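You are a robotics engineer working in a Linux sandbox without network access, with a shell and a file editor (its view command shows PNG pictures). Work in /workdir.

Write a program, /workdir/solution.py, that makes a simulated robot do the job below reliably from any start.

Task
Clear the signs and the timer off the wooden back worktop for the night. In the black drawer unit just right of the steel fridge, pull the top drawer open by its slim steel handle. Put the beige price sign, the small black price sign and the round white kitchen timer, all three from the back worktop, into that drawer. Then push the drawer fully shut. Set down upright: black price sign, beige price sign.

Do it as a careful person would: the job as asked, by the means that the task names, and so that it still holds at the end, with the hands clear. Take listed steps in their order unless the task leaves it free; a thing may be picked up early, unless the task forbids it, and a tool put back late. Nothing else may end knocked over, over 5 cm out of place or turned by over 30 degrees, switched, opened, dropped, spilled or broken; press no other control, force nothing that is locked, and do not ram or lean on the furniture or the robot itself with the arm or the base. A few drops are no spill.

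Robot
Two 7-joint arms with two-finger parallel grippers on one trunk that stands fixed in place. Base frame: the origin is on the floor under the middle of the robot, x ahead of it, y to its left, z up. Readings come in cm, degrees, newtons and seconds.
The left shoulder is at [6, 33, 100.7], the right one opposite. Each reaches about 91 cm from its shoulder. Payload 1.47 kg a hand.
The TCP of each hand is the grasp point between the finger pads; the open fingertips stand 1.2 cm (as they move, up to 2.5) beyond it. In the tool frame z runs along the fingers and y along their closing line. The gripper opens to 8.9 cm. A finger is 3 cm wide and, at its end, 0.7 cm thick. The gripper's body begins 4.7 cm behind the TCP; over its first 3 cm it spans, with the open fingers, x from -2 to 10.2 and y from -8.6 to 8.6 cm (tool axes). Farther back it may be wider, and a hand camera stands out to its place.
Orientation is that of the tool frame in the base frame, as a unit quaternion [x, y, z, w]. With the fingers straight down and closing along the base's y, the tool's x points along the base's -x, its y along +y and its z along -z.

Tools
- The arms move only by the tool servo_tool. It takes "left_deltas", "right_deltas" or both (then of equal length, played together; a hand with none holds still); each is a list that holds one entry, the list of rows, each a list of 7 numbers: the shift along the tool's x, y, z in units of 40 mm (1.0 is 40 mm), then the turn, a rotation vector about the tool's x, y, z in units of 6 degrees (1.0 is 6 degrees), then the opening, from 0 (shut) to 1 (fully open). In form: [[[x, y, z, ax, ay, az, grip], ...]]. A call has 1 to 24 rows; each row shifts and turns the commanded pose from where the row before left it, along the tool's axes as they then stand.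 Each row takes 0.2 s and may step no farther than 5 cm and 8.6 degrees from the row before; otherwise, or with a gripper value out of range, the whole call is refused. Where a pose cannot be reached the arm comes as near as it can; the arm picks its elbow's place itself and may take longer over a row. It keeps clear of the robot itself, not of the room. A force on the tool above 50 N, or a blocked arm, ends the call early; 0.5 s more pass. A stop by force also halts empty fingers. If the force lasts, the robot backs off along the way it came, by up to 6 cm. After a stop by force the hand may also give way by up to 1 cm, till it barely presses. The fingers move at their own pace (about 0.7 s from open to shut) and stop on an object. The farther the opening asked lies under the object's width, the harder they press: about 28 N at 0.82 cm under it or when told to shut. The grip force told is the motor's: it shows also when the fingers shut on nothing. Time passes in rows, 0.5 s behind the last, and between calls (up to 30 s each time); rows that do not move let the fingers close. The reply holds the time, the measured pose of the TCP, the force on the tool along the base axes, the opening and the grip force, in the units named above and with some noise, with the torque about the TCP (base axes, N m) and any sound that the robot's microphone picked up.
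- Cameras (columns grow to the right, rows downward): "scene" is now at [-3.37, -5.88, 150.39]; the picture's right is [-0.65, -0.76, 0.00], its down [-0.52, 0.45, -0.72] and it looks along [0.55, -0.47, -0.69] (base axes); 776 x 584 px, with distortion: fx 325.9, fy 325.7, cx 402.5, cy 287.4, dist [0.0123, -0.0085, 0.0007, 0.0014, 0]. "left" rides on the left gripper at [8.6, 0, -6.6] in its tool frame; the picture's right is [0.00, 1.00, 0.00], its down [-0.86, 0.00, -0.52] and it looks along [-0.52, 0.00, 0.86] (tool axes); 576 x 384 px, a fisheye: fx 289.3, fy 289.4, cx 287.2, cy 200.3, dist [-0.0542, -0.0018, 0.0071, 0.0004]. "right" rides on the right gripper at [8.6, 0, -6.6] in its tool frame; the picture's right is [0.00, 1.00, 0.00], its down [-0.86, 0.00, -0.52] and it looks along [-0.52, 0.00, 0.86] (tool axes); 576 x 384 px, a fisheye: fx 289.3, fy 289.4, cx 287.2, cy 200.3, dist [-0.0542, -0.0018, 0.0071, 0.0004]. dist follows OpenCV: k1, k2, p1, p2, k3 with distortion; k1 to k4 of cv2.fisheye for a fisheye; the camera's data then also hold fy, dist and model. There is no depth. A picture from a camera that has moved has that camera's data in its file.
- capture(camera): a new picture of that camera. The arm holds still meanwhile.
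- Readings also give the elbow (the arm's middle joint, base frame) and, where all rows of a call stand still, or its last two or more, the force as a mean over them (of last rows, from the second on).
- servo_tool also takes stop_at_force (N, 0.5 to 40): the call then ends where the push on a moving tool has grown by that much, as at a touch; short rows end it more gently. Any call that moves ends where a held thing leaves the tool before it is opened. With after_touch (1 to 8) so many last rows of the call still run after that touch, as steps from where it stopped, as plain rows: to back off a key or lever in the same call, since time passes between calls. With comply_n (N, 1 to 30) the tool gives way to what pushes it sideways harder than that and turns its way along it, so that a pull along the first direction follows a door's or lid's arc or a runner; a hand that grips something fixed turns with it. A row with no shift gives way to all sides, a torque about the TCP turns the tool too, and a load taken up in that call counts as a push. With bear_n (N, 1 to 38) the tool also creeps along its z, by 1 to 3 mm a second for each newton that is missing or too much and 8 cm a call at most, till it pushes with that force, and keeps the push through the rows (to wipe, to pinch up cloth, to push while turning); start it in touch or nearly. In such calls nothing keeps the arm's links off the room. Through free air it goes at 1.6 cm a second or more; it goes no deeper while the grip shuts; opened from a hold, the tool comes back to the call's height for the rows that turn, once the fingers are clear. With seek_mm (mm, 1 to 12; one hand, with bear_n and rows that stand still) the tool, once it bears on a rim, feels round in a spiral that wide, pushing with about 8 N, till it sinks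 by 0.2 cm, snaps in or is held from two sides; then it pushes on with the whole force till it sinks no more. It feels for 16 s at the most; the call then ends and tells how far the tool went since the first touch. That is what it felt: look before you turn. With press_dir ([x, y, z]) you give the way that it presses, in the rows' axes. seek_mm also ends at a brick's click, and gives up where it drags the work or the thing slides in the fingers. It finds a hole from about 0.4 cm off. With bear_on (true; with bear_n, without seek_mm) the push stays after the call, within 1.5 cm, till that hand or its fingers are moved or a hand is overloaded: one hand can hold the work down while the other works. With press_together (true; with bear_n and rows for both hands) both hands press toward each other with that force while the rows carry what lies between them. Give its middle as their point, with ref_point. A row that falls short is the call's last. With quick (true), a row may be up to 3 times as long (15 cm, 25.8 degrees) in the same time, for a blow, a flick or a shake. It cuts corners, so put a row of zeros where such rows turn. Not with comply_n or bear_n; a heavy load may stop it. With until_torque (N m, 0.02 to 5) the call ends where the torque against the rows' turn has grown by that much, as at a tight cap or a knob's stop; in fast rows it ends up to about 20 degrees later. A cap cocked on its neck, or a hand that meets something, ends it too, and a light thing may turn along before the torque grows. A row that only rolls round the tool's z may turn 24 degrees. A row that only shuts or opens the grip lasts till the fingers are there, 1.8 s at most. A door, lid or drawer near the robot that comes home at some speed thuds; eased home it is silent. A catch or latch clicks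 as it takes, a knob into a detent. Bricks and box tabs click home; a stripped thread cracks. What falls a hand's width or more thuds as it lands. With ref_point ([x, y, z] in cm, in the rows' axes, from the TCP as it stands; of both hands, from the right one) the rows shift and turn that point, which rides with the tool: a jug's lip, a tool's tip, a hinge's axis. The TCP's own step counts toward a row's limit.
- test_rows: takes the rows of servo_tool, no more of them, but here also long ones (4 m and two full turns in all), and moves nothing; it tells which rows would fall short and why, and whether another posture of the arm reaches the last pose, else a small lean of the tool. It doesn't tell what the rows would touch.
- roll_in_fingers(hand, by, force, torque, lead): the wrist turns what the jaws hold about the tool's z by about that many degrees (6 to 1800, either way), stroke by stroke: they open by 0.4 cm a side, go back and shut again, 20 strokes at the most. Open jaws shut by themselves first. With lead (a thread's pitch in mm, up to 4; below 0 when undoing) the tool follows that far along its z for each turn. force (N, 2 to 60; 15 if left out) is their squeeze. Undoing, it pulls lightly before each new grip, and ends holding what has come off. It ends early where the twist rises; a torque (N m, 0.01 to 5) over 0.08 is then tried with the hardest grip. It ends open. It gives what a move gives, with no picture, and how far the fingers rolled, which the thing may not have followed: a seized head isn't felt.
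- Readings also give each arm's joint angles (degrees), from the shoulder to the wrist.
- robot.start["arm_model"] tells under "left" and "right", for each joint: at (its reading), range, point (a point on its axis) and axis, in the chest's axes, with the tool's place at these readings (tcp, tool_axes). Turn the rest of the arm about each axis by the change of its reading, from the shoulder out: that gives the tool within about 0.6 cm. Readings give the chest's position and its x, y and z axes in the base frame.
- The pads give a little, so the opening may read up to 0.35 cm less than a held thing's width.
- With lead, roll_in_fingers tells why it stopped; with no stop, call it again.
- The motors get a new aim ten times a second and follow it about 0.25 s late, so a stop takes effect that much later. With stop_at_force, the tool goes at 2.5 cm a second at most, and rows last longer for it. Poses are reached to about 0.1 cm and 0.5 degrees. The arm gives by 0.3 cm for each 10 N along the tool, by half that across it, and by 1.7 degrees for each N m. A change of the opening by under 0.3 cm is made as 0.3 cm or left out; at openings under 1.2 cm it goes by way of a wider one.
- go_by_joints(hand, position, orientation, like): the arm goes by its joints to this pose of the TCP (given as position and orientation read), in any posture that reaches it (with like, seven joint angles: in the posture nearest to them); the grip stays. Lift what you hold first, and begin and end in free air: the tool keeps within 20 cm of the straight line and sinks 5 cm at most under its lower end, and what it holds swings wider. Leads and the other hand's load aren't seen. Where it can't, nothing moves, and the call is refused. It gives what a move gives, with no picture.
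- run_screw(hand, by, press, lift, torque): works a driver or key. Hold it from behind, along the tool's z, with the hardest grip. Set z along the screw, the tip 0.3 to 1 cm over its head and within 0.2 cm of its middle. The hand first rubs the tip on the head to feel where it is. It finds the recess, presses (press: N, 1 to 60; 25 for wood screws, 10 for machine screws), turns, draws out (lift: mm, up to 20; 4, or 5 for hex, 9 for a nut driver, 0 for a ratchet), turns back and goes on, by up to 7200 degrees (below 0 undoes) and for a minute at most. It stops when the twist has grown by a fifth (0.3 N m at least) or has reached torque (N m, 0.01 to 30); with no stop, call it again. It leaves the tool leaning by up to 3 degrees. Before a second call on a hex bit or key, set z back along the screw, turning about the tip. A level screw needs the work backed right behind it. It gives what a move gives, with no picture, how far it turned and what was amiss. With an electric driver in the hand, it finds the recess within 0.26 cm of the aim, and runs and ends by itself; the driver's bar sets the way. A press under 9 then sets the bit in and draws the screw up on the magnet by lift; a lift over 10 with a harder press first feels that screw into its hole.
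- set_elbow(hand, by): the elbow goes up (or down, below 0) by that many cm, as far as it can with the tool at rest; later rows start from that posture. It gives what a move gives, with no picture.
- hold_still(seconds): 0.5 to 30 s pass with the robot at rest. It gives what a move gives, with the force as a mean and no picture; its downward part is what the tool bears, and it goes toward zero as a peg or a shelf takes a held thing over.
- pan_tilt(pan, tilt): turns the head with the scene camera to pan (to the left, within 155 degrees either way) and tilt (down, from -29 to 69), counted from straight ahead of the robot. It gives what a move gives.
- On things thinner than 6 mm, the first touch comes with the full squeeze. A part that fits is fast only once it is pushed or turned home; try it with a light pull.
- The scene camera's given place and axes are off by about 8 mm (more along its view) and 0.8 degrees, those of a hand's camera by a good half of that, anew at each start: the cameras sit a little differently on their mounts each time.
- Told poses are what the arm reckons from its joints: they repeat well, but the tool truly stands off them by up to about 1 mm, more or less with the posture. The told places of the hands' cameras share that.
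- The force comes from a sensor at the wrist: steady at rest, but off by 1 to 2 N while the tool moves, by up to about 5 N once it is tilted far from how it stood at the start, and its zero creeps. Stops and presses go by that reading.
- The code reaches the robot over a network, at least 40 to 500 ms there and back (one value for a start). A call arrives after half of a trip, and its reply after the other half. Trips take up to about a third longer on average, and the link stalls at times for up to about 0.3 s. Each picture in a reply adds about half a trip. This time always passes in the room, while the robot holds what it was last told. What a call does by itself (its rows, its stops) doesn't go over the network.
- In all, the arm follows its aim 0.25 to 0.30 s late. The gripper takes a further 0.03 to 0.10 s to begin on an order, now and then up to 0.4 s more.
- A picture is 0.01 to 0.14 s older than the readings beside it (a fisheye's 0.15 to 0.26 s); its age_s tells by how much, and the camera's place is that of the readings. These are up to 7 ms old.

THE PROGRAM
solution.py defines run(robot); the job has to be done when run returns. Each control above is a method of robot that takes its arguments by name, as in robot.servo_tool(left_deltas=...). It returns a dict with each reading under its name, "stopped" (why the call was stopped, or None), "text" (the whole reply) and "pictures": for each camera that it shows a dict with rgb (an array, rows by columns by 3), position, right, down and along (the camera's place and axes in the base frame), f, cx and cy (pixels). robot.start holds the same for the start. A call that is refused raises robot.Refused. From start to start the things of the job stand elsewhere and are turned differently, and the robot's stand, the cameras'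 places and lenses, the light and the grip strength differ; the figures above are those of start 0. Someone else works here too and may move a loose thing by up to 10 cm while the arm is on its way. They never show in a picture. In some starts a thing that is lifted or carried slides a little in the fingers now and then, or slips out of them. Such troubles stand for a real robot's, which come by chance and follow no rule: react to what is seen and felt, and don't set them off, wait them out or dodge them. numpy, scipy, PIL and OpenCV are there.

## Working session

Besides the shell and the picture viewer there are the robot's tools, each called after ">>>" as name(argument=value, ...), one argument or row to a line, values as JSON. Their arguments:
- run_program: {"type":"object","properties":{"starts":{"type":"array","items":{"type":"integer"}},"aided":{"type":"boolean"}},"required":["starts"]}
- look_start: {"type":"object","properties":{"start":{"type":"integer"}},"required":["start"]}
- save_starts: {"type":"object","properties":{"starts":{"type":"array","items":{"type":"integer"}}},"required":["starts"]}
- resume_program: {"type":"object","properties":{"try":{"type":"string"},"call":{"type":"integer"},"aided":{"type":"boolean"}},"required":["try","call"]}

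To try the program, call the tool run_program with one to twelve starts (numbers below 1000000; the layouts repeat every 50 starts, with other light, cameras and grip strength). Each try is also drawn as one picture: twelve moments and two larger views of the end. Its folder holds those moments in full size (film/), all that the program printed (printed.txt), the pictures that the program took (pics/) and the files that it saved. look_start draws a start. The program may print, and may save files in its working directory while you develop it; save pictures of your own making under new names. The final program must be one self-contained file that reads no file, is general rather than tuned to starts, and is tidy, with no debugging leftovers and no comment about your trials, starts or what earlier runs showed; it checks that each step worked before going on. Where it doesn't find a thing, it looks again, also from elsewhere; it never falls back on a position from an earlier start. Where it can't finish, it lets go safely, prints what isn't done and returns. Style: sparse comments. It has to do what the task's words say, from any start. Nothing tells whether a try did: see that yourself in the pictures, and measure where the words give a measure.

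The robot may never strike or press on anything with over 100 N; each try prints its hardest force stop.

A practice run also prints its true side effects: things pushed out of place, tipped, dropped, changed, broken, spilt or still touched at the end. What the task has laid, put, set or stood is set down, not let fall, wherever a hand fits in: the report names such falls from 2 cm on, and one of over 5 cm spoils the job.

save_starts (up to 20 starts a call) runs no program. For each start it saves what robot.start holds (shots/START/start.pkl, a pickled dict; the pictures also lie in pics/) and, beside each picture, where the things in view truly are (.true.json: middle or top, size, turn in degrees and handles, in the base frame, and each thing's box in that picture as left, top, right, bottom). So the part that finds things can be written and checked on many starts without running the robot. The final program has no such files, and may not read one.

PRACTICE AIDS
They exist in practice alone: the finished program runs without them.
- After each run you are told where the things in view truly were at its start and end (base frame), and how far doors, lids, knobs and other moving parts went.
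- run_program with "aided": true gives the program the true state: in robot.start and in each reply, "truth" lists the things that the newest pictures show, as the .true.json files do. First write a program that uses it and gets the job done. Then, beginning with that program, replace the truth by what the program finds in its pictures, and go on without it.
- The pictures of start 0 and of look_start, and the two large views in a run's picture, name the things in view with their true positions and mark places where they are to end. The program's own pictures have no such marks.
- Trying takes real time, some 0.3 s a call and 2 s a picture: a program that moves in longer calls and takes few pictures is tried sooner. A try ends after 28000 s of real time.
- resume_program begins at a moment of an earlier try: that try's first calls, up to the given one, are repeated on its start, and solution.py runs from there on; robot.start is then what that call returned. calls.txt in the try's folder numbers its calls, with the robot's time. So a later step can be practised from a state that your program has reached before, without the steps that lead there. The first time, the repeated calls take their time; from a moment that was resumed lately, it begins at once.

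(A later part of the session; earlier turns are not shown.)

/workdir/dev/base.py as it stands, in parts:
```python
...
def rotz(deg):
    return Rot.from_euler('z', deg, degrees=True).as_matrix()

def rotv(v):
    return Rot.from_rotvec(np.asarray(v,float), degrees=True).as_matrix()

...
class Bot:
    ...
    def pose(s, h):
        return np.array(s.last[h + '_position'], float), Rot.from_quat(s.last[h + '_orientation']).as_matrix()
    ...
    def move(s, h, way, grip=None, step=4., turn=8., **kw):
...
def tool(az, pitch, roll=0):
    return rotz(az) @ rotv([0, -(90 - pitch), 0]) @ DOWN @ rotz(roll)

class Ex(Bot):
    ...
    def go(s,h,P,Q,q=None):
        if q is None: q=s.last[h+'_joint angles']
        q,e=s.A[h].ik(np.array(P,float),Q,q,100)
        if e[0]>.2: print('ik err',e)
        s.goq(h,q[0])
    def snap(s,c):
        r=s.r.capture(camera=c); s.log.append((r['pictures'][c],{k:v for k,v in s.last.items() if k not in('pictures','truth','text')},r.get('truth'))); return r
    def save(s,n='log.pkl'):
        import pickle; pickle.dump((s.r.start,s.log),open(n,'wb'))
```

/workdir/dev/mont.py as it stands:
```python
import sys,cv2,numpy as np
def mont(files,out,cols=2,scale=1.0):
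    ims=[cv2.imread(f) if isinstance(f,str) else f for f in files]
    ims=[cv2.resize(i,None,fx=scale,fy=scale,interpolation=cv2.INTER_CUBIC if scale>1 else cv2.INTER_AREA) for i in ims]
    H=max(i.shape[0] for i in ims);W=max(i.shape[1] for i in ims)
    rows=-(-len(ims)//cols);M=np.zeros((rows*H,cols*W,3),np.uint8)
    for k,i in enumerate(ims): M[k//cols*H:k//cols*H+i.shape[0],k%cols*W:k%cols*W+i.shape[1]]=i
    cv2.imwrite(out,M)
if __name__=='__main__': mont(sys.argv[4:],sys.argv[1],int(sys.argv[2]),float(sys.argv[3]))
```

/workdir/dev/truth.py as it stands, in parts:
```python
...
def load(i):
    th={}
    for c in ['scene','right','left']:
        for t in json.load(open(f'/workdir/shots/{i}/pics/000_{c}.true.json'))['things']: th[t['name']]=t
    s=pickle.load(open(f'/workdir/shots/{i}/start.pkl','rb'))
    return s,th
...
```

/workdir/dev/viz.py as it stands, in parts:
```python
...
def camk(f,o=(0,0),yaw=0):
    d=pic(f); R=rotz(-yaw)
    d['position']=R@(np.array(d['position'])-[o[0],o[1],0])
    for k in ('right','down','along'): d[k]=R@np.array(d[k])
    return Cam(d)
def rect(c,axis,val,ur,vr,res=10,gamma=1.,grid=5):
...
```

View /workdir/pics/a.png

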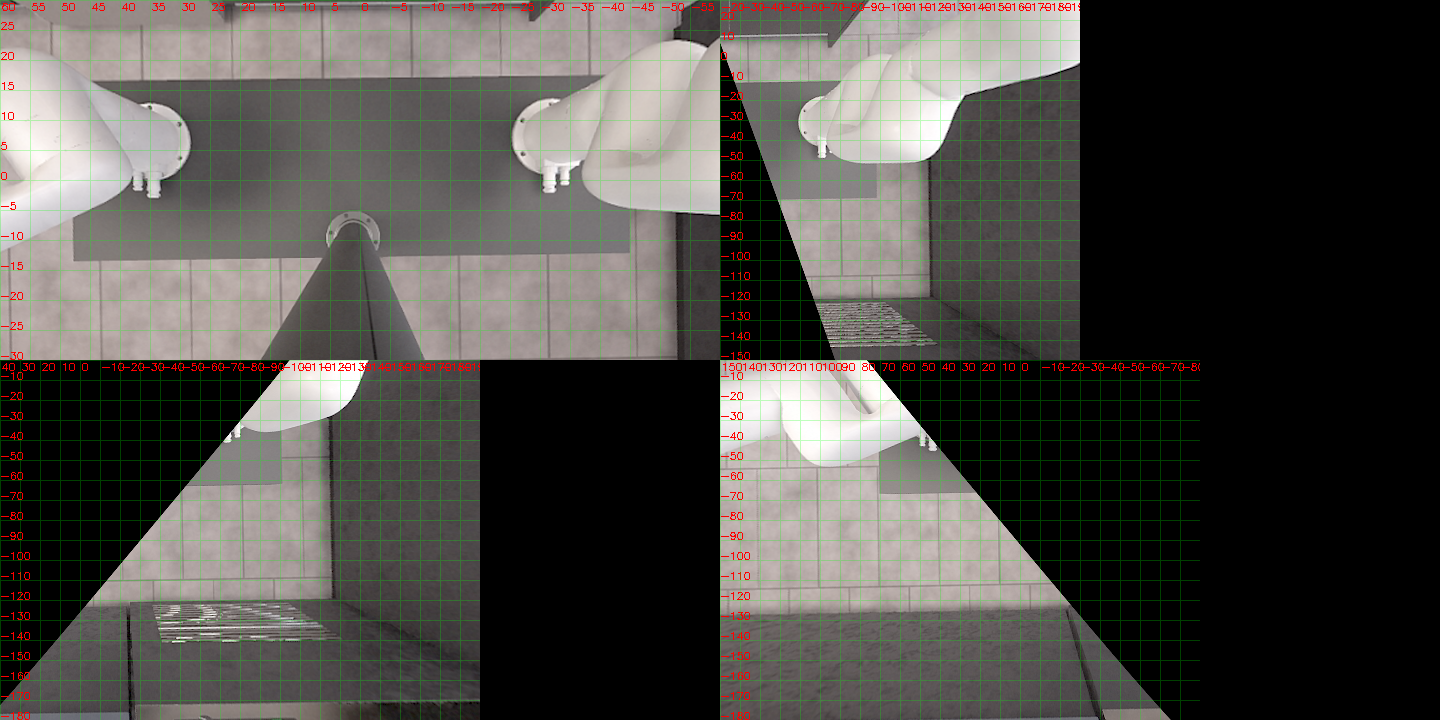

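View /workdir/pics/b.png

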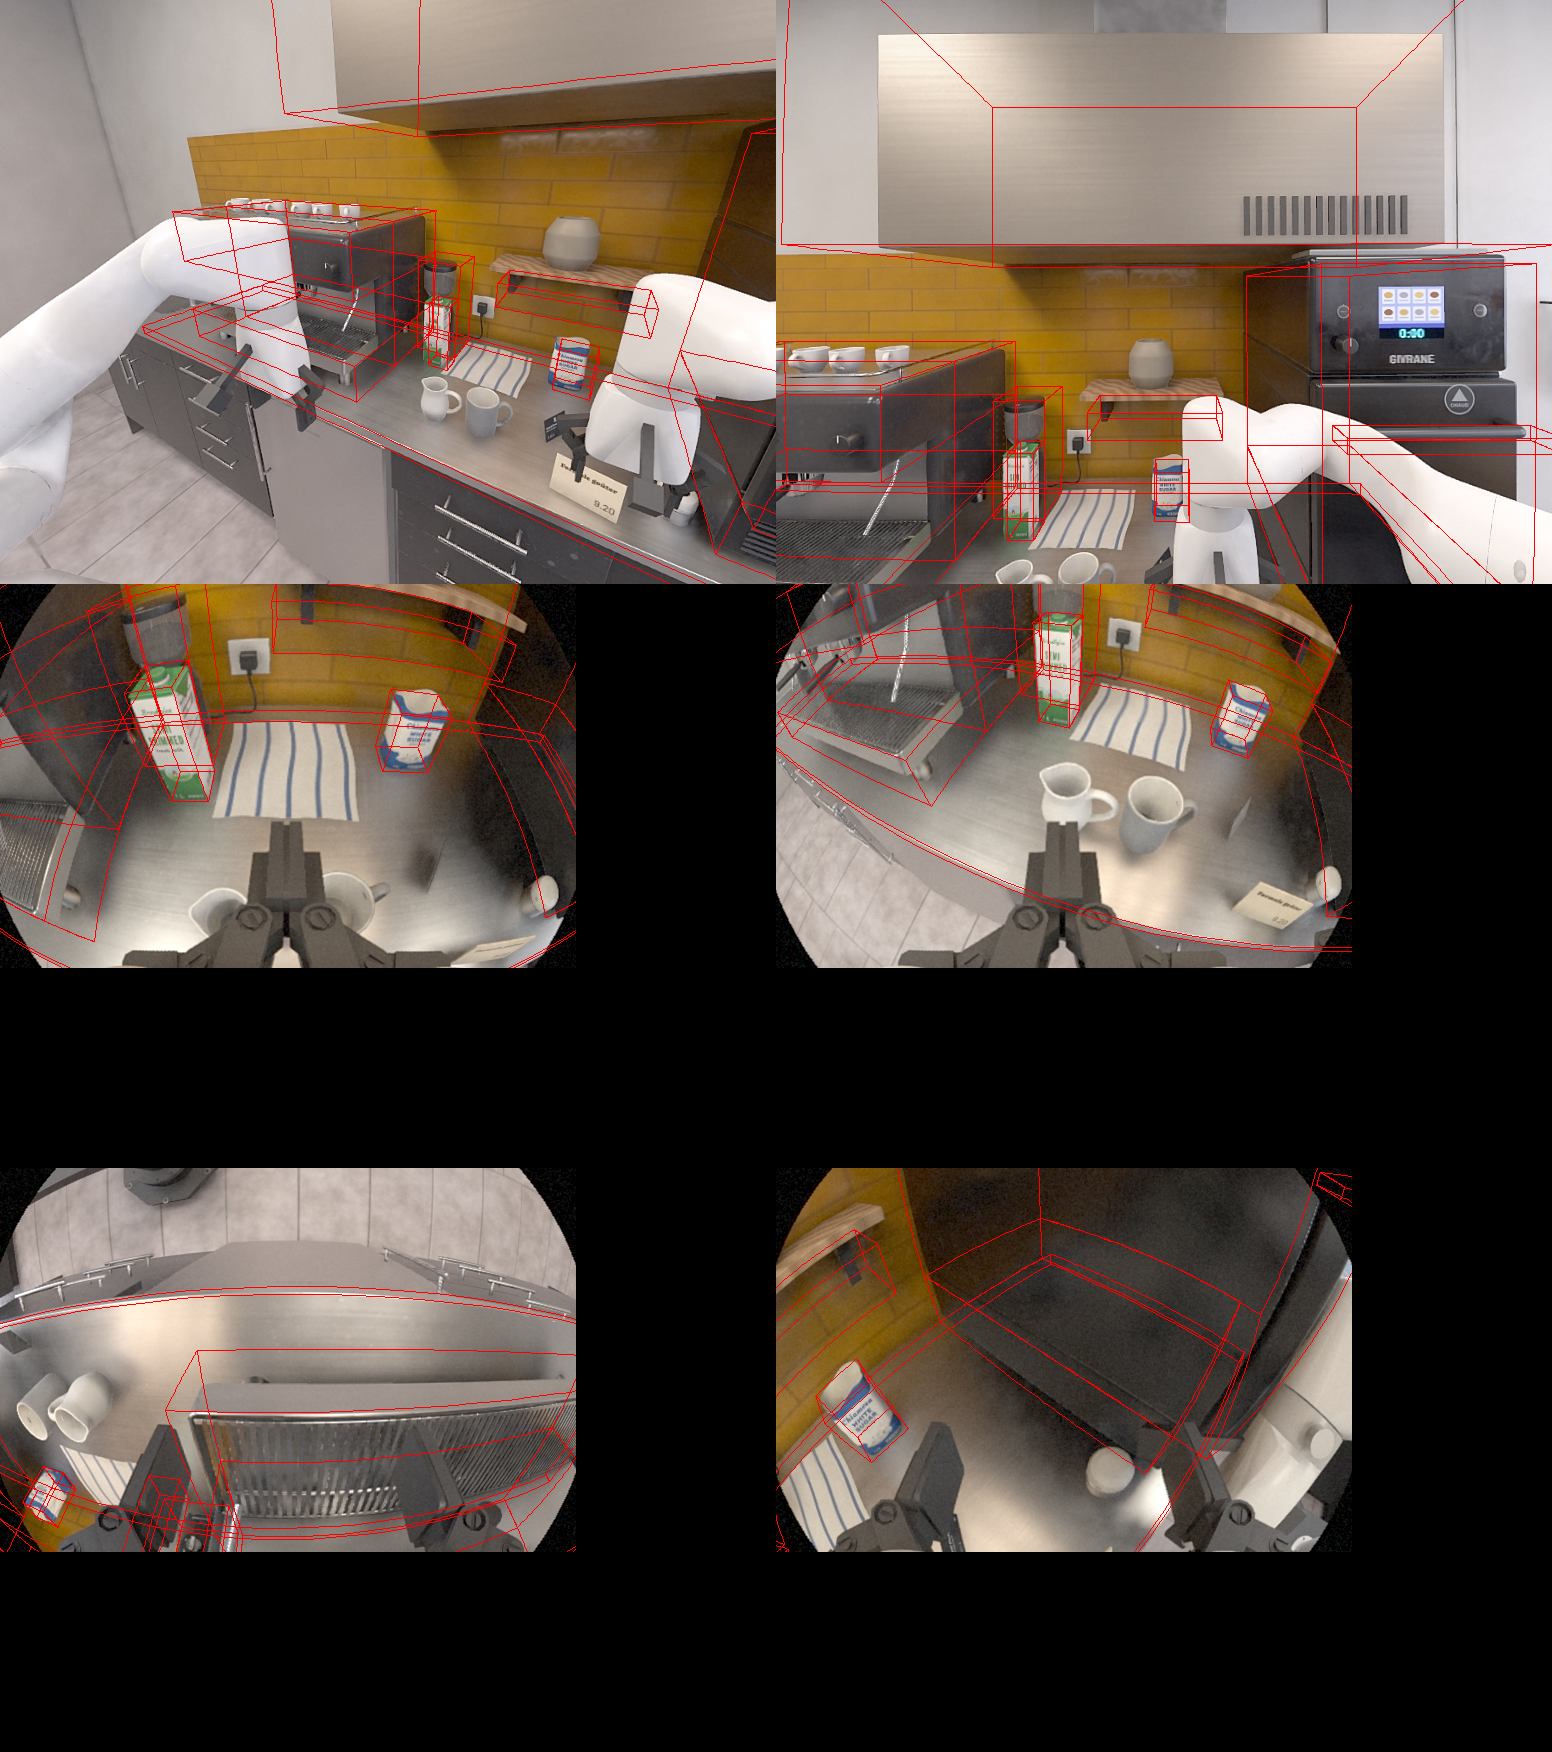

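```bash
cd /workdir/dev; python3 - <<'E'
from viz import *
R4='../runs/004_start4/pics/';R5='../runs/005_start4/pics/'
def ck(f,c,yaw): return camk(f,c,yaw)
for name,c,yaw,top,fs in (('beige',(57.9,-4.1),-100,99.1,[R4+'027_right.png',R4+'030_right.png',R5+'025_right.png']),('black',(72.9,3.1),-32,96.7,[R4+'032_right.png',R5+'018_right.png',R5+'022_right.png'])):
    ims=[rect(ck(f,c,yaw+90),'z',z,(8,-8),(5,-5),28,.7,1) for z in (91,top) for f in fs]
    mont(ims,f'../pics/{name}.png',3)
mont(['../pics/beige.png','../pics/black.png'],'../pics/a.png',1)
E
```

```text
(no output)
```

View /workdir/pics/a.png

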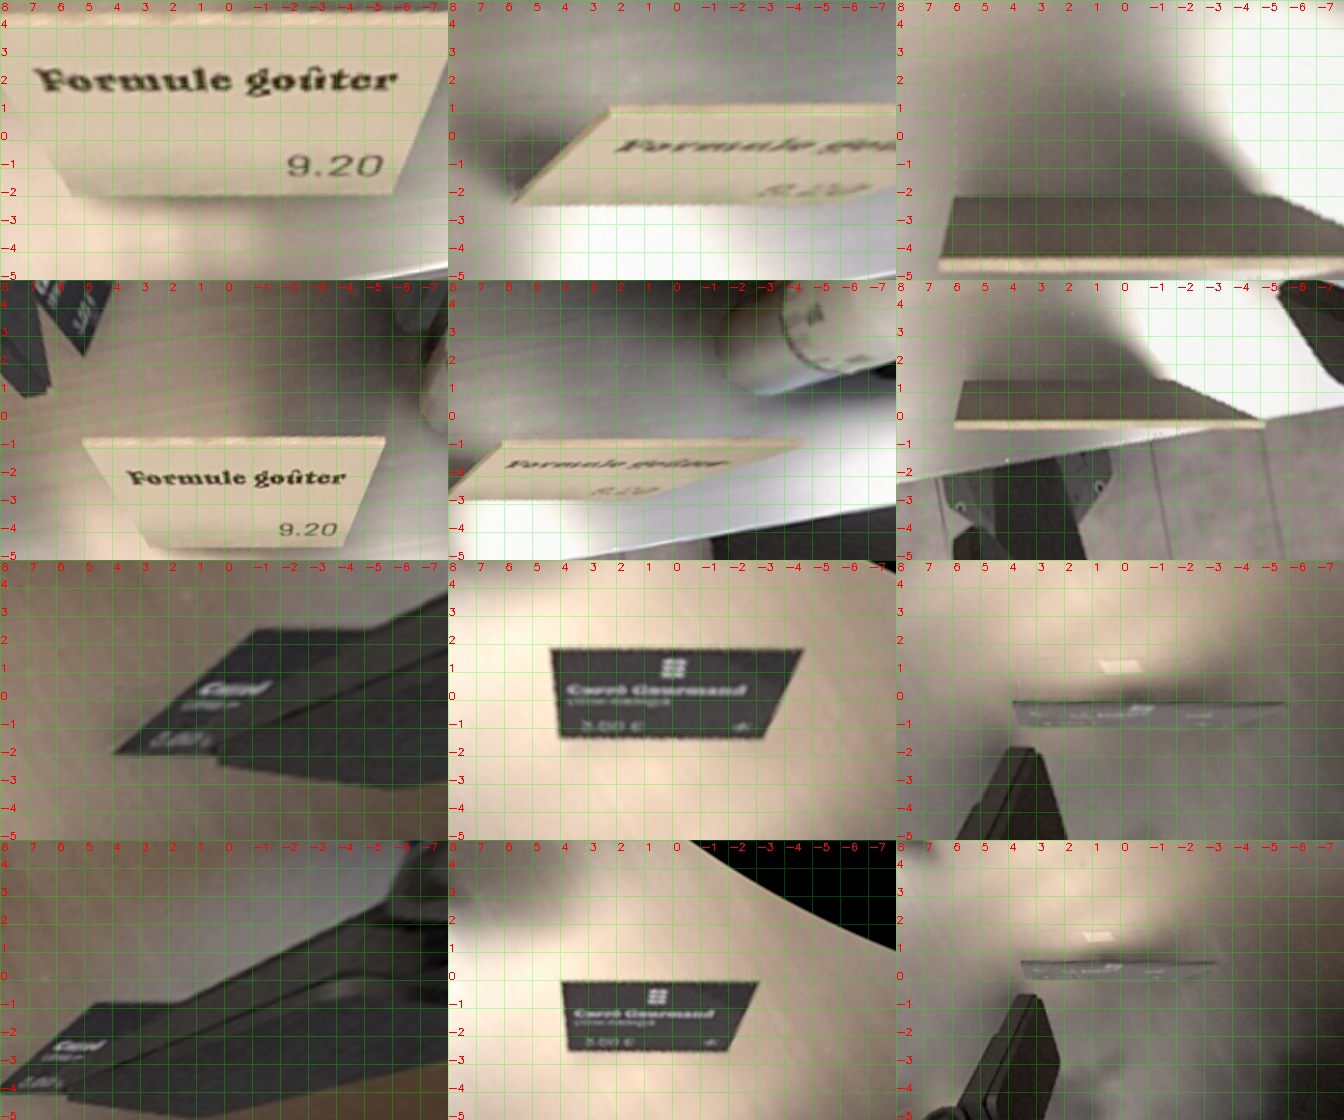

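```bash
cd /workdir && cat > solution.py <<'E'
import sys; sys.path.insert(0,'/workdir/dev')
from base import *
def run(robot):
    b=Ex(robot)
    def tr(r,n): print([t for t in r['truth'] if t['name']==n])
    def grasp(c,yaw,lean,foot,up,a,alpha,flip):
        S=rotz(yaw)@rotv([-lean,0,0]); u,n,w=S.T
        P=np.array([c[0],c[1],91.])+rotz(yaw)@[0,foot,0]+w*up+u*a
        z=-w*np.cos(np.radians(alpha))+u*np.sin(np.radians(alpha)); y=n*flip
        return P,np.stack([np.cross(y,z),y,z],1)
    b.go('left',[35,25,118],tool(-40,40,180),[-20,-20,0,120,0,50,0])
    h='right'; P,Q=grasp((57.9,-4.1),-100,10,-1.95,7.5,0,0,1)
    b.go(h,P-Q[:,2]*8,Q,[30,20,0,80,0,80,-60]); b.move(h,[(P-Q[:,2]*8,Q)]*3,grip=.45); b.snap(h)
    b.move(h,[(P,Q)],step=1,stop_at_force=3); b.snap(h)
    b.move(h,[(P,Q)],grip=0); print(b.last['right_gripper_force']); tr(b.snap(h),'beige price sign')
    b.move(h,[(P+[0,0,8],Q)],step=2); tr(b.snap(h),'beige price sign'); b.snap('scene')
    b.go('left',[42,14,108],tool(-50,-10,180)); b.snap('left')
    b.move(h,[(P+[-4,0,10],rotz(-60)@Q)]); b.snap('left')
    b.move(h,[(P+[-4,0,10],rotz(-120)@Q)]); b.snap('left')
    b.move(h,[(P+[0,0,8],rotz(-60)@Q),(P+[0,0,2],Q)])
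    b.move(h,[(P-[0,0,1],Q)],step=.5,stop_at_force=3)
    b.move(h,[b.pose(h)],grip=.45); b.move(h,[(P-Q[:,2]*8,Q)]); tr(b.snap(h),'beige price sign')
    b.go(h,[40,-20,112],tool(40,60,180),[10,-20,0,120,0,50,0])
    h='left'; P,Q=grasp((72.9,3.1),-32,14,-1.3,5.3,-1,30,-1)
    b.move(h,[([50,15,118],b.pose(h)[1])])
    b.go(h,P-Q[:,2]*9+[0,0,3],Q,[25,30,0,70,0,50,0]); b.move(h,[(P-Q[:,2]*8,Q)]*3,grip=.45); b.snap(h)
    b.move(h,[(P,Q)],step=1,stop_at_force=3); b.snap(h)
    b.move(h,[(P,Q)],grip=0); print(b.last['left_gripper_force']); tr(b.snap(h),'price sign')
    b.move(h,[(P-Q[:,2]*12,Q),([55,8,110],Q)],step=2); tr(b.snap(h),'price sign'); b.snap('scene')
    b.go('right',[46,-8,110],tool(60,-10,180)); b.snap('right')
    b.move(h,[([55,8,110],rotz(-50)@Q)]); b.snap('right')
    b.move(h,[([55,8,110],rotz(-50)@Q@rotz(-90))]); b.snap('right')
    b.move(h,[([55,8,110],rotz(-50)@Q@rotz(-150))]); b.snap('right')
    b.save()
E
```

```text
(no output)
```

>>> run_program(
  starts=[4],
  aided=true,
)

```text
start 4: the program ran to its end; ended at 60 s after 42 calls; force stops 0; side effects: price sign tipped; price sign is still touched; picture: runs/007_start4/film.png
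truly, at the start (base frame, cm): top right back counter drawer middle [73.5, 14.0, 78.8], slid to 3.0 (shut 0.0, open 47.5); kitchen timer middle [62.9, -19.0, 92.7], turned 125.0 degrees; price sign middle [72.9, 3.1, 93.9], turned -32.0 degrees; beige price sign middle [57.9, -4.1, 95.0], turned -100.0 degrees; oven door middle [55.1, -41.0, 122.9], turned to 0.0 degrees (shut 0.0, open 88.0); dial middle [62.9, -19.0, 95.8], turned to 0.0 degrees (shut 0.0, open 355.0); mug middle [67.0, 17.8, 95.7], turned -70.0 degrees; milk jug middle [65.0, 29.8, 96.0], turned -90.0 degrees
truly, at the end (base frame, cm): top right back counter drawer middle [73.5, 14.0, 78.8], slid to 3.0 (shut 0.0, open 47.5); kitchen timer middle [62.9, -19.0, 92.7], turned 125.0 degrees; price sign middle [54.2, 6.7, 108.1], turned 69.0 degrees; beige price sign middle [57.9, -4.0, 95.0], turned -100.0 degrees; mug middle [67.0, 17.8, 95.7], turned -70.0 degrees; dial middle [62.9, -19.0, 95.8], turned to 0.0 degrees (shut 0.0, open 355.0); milk jug middle [65.0, 29.8, 96.0], turned -90.0 degrees; oven door middle [55.1, -41.0, 122.9], turned to 0.0 degrees (shut 0.0, open 88.0); bag of sugar middle [97.0, 2.0, 97.9], turned -90.0 degrees
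truly, parts that move: top right back counter drawer slides from 0 (shut) to 475 (open) mm: 30 at the start, 30 to 30 on the way, 30 at the end; oven door turns from 0 (shut) to 88 (open) degrees: 0 at the start, 0 to 0 on the way, 0 at the end; dial turns from 0 (shut) to 355 (open) degrees: 0 at the start, 0 to 0 on the way, 0 at the end; second right back counter drawer slides from 0 (shut) to 475 (open) mm: 0 at the start, 0 to 0 on the way, 0 at the end; oven power switch turns from -9 (shut) to 9 (open) degrees: 9 at the start, 9 to 9 on the way, 9 at the end
t 20.2 err [ 0.02 -0.03  0.01] 0.2 q [33.8, 14.4, -8.0, 80.6, 12.1, 84.0, 4.8] F [0.5, 0.1, -0.4] w 0.27 []
right t 22.7 err [-0.02 -0.05 -0.02] 0.1 q [40.0, 7.1, -10.6, 92.0, 4.9, 71.5, 68.6] F [0.4, 0.4, -0.4] w 0.27 []
right t 26.8 err [0.02 0.01 0.01] 0.2 q [26.7, 31.2, 0.4, 67.1, 5.8, 89.5, -53.1] F [-0.4, 0.0, 0.0] w 0.27 []
STOPPED stopped in row 6 (right hand): the force on the tool changed by as much as was asked; the commanded pose now lies on the row's line, as far along as the tool got
right t 28.6 err [0.03 0.01 1.59] 0.3 q [26.6, 31.1, 0.6, 69.5, 5.7, 87.2, -53.8] F [-0.2, -0.2, 0.8] w 0.27 []
right t 29.6 err [-0.01  0.   -0.01] 0.0 q [26.6, 31.1, 0.6, 69.6, 5.7, 87.2, -53.8] F [-0.3, 0.2, 0.5] w 4.02 []
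right t 30.7 err [ 0.04  0.05 -0.01] 0.2 q [25.7, 40.2, 1.1, 42.7, 5.3, 105.2, -52.2] F [-0.4, 0.0, 0.0] w 4.02 []
[{'name': 'beige price sign', 'centre': [57.9, -4.0, 95.0], 'size': [12.0, 4.2, 8.1], 'yaw': -100.0, 'tilt': 0, 'foot_top_z': [91.0, 99.1]}]
goq [21.0, -44.0, -5.0, 139.0, 10.0, 57.0, -27.0] -> [20.5, -44.4, -4.5, 139.5, 10.1, 57.2, -27.1] 2.9 None
left t 35.1 err [0.04 0.   0.03] 0.1 q [46.2, -35.9, -33.2, 146.2, 122.5, 40.6, -145.9] F [-0.8, -0.4, -0.1] w 8.89 []
goq [9.0, 21.0, 9.0, 84.0, 21.0, 50.0, -21.0] -> [9.7, 21.0, 8.8, 84.5, 21.4, 49.7, -21.2] 3.3 None
left t 39.7 err [-0.03  0.04 -0.02] 0.3 q [9.8, 22.9, 9.3, 87.8, 22.3, 45.0, -23.2] F [-0.5, 0.1, 0.2] w 4.06 []
left t 43.8 err [ 0.02 -0.06  0.03] 0.2 q [12.9, 33.3, 9.7, 83.2, 21.0, 38.4, -22.3] F [-0.2, 0.2, 0.0] w 4.06 []
left t 44.8 err [-0.01 -0.03  0.02] 0.5 q [13.1, 32.9, 9.6, 84.2, 21.1, 37.3, -22.0] F [-0.6, 0.2, 0.9] w 0.27 []
21.9
[{'name': 'price sign', 'centre': [72.8, 2.9, 93.9], 'size': [7.8, 2.7, 5.7], 'yaw': -32.0, 'tilt': 2, 'foot_top_z': [91.0, 96.9]}]
left t 48.5 err [ 0.05  0.09 -0.02] 0.1 q [9.4, -6.7, 11.4, 113.4, 25.8, 47.9, -20.4] F [-0.4, -0.1, -0.3] w 0.31 []
[{'name': 'price sign', 'centre': [55.8, 7.4, 107.7], 'size': [7.8, 2.7, 5.7], 'yaw': -32.0, 'tilt': 2, 'foot_top_z': [104.8, 110.6]}]
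goq [109.0, -94.0, -78.0, 162.0, 3.0, -31.0, -88.0] -> [46.5, -25.4, -31.9, 154.1, 125.7, 58.5, -152.3] 3.7 None
left t 54.4 err [-0.09  0.08  0.12] 0.3 q [6.6, 12.0, 7.8, 86.1, 31.5, 83.7, -67.9] F [-0.3, -0.1, 0.1] w 0.31 []
left t 57.6 err [ 0.04 -0.1  -0.16] 0.3 q [11.5, 12.3, 2.4, 86.0, 32.6, 83.8, 21.0] F [-0.4, -0.4, -0.8] w 0.31 []
left t 60.1 err [ 0.05 -0.02  0.05] 0.4 q [14.5, 11.9, -1.3, 86.2, 33.4, 83.9, 81.1] F [-0.2, -0.1, -0.3] w 0.31 []
```

```bash
cd /workdir; R=runs/007_start4; head -12 $R/printed.txt | cut -c1-200; cd dev; python3 - <<'E'
import pickle
from viz import *
s,log=pickle.load(open('../runs/007_start4/log.pkl','rb'))
F=[(255*(l[0]['rgb'][...,::-1]/255)**.7).astype(np.uint8) for l in log if l[0]['model']=='fisheye']
print(len(F)); mont([F[i] for i in (0,3,4,5,6,8,11,12,13,14,15,9)],'../pics/b.png',3,.9)
E
```

```text
goq [8.0, -66.0, -7.0, 148.0, 25.0, 58.0, -43.0] -> [8.7, -66.2, -7.3, 148.1, 24.7, 58.0, -42.2] 2.8 None
goq [27.0, 40.0, -1.0, 44.0, 7.0, 105.0, -53.0] -> [27.3, 40.0, -2.9, 43.1, 7.9, 105.2, -53.5] 2.5 None
right t 6.6 err [0.02 0.05 0.11] 0.0 q [27.4, 40.3, -2.9, 42.4, 7.8, 105.5, -53.4] F [-0.5, -0.2, 0.1] w 4.06 []
right t 10.7 err [-0.02 -0.04 -0.01] 0.0 q [28.8, 31.1, -2.6, 70.6, 7.3, 86.5, -54.5] F [-0.4, 0.2, 0.2] w 4.06 []
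right t 12.2 err [-0.01  0.03 -0.03] 0.0 q [28.8, 31.2, -2.6, 70.4, 7.3, 86.6, -54.5] F [-0.7, -0.1, 0.5] w 0.27 []
22.4
[{'name': 'beige price sign', 'centre': [57.8, -4.0, 95.1], 'size': [12.0, 4.2, 8.1], 'yaw': -100.0, 'tilt': 2, 'foot_top_z': [91.0, 99.2]}]
right t 14.0 err [-0.03  0.03 -0.06] 0.1 q [27.8, 35.0, -1.8, 51.2, 7.1, 101.9, -52.8] F [-0.4, 0.1, -0.2] w 0.27 []
[{'name': 'beige price sign', 'centre': [57.8, -4.0, 103.1], 'size': [12.0, 4.2, 8.1], 'yaw': -100.0, 'tilt': 2, 'foot_top_z': [99.0, 107.2]}]
goq [97.0, -106.0, -76.0, 176.0, 17.0, -42.0, -105.0] -> [42.6, -44.5, -33.9, 167.3, 129.7, 47.2, -161.7] 3.6 None
right t 20.2 err [ 0.02 -0.03  0.01] 0.2 q [33.8, 14.4, -8.0, 80.6, 12.1, 84.0, 4.8] F [0.5, 0.1, -0.4] w 0.27 []
right t 22.7 err [-0.02 -0.05 -0.02] 0.1 q [40.0, 7.1, -10.6, 92.0, 4.9, 71.5, 68.6] F [0.4, 0.4, -0.4] w 0.27 []
16
```

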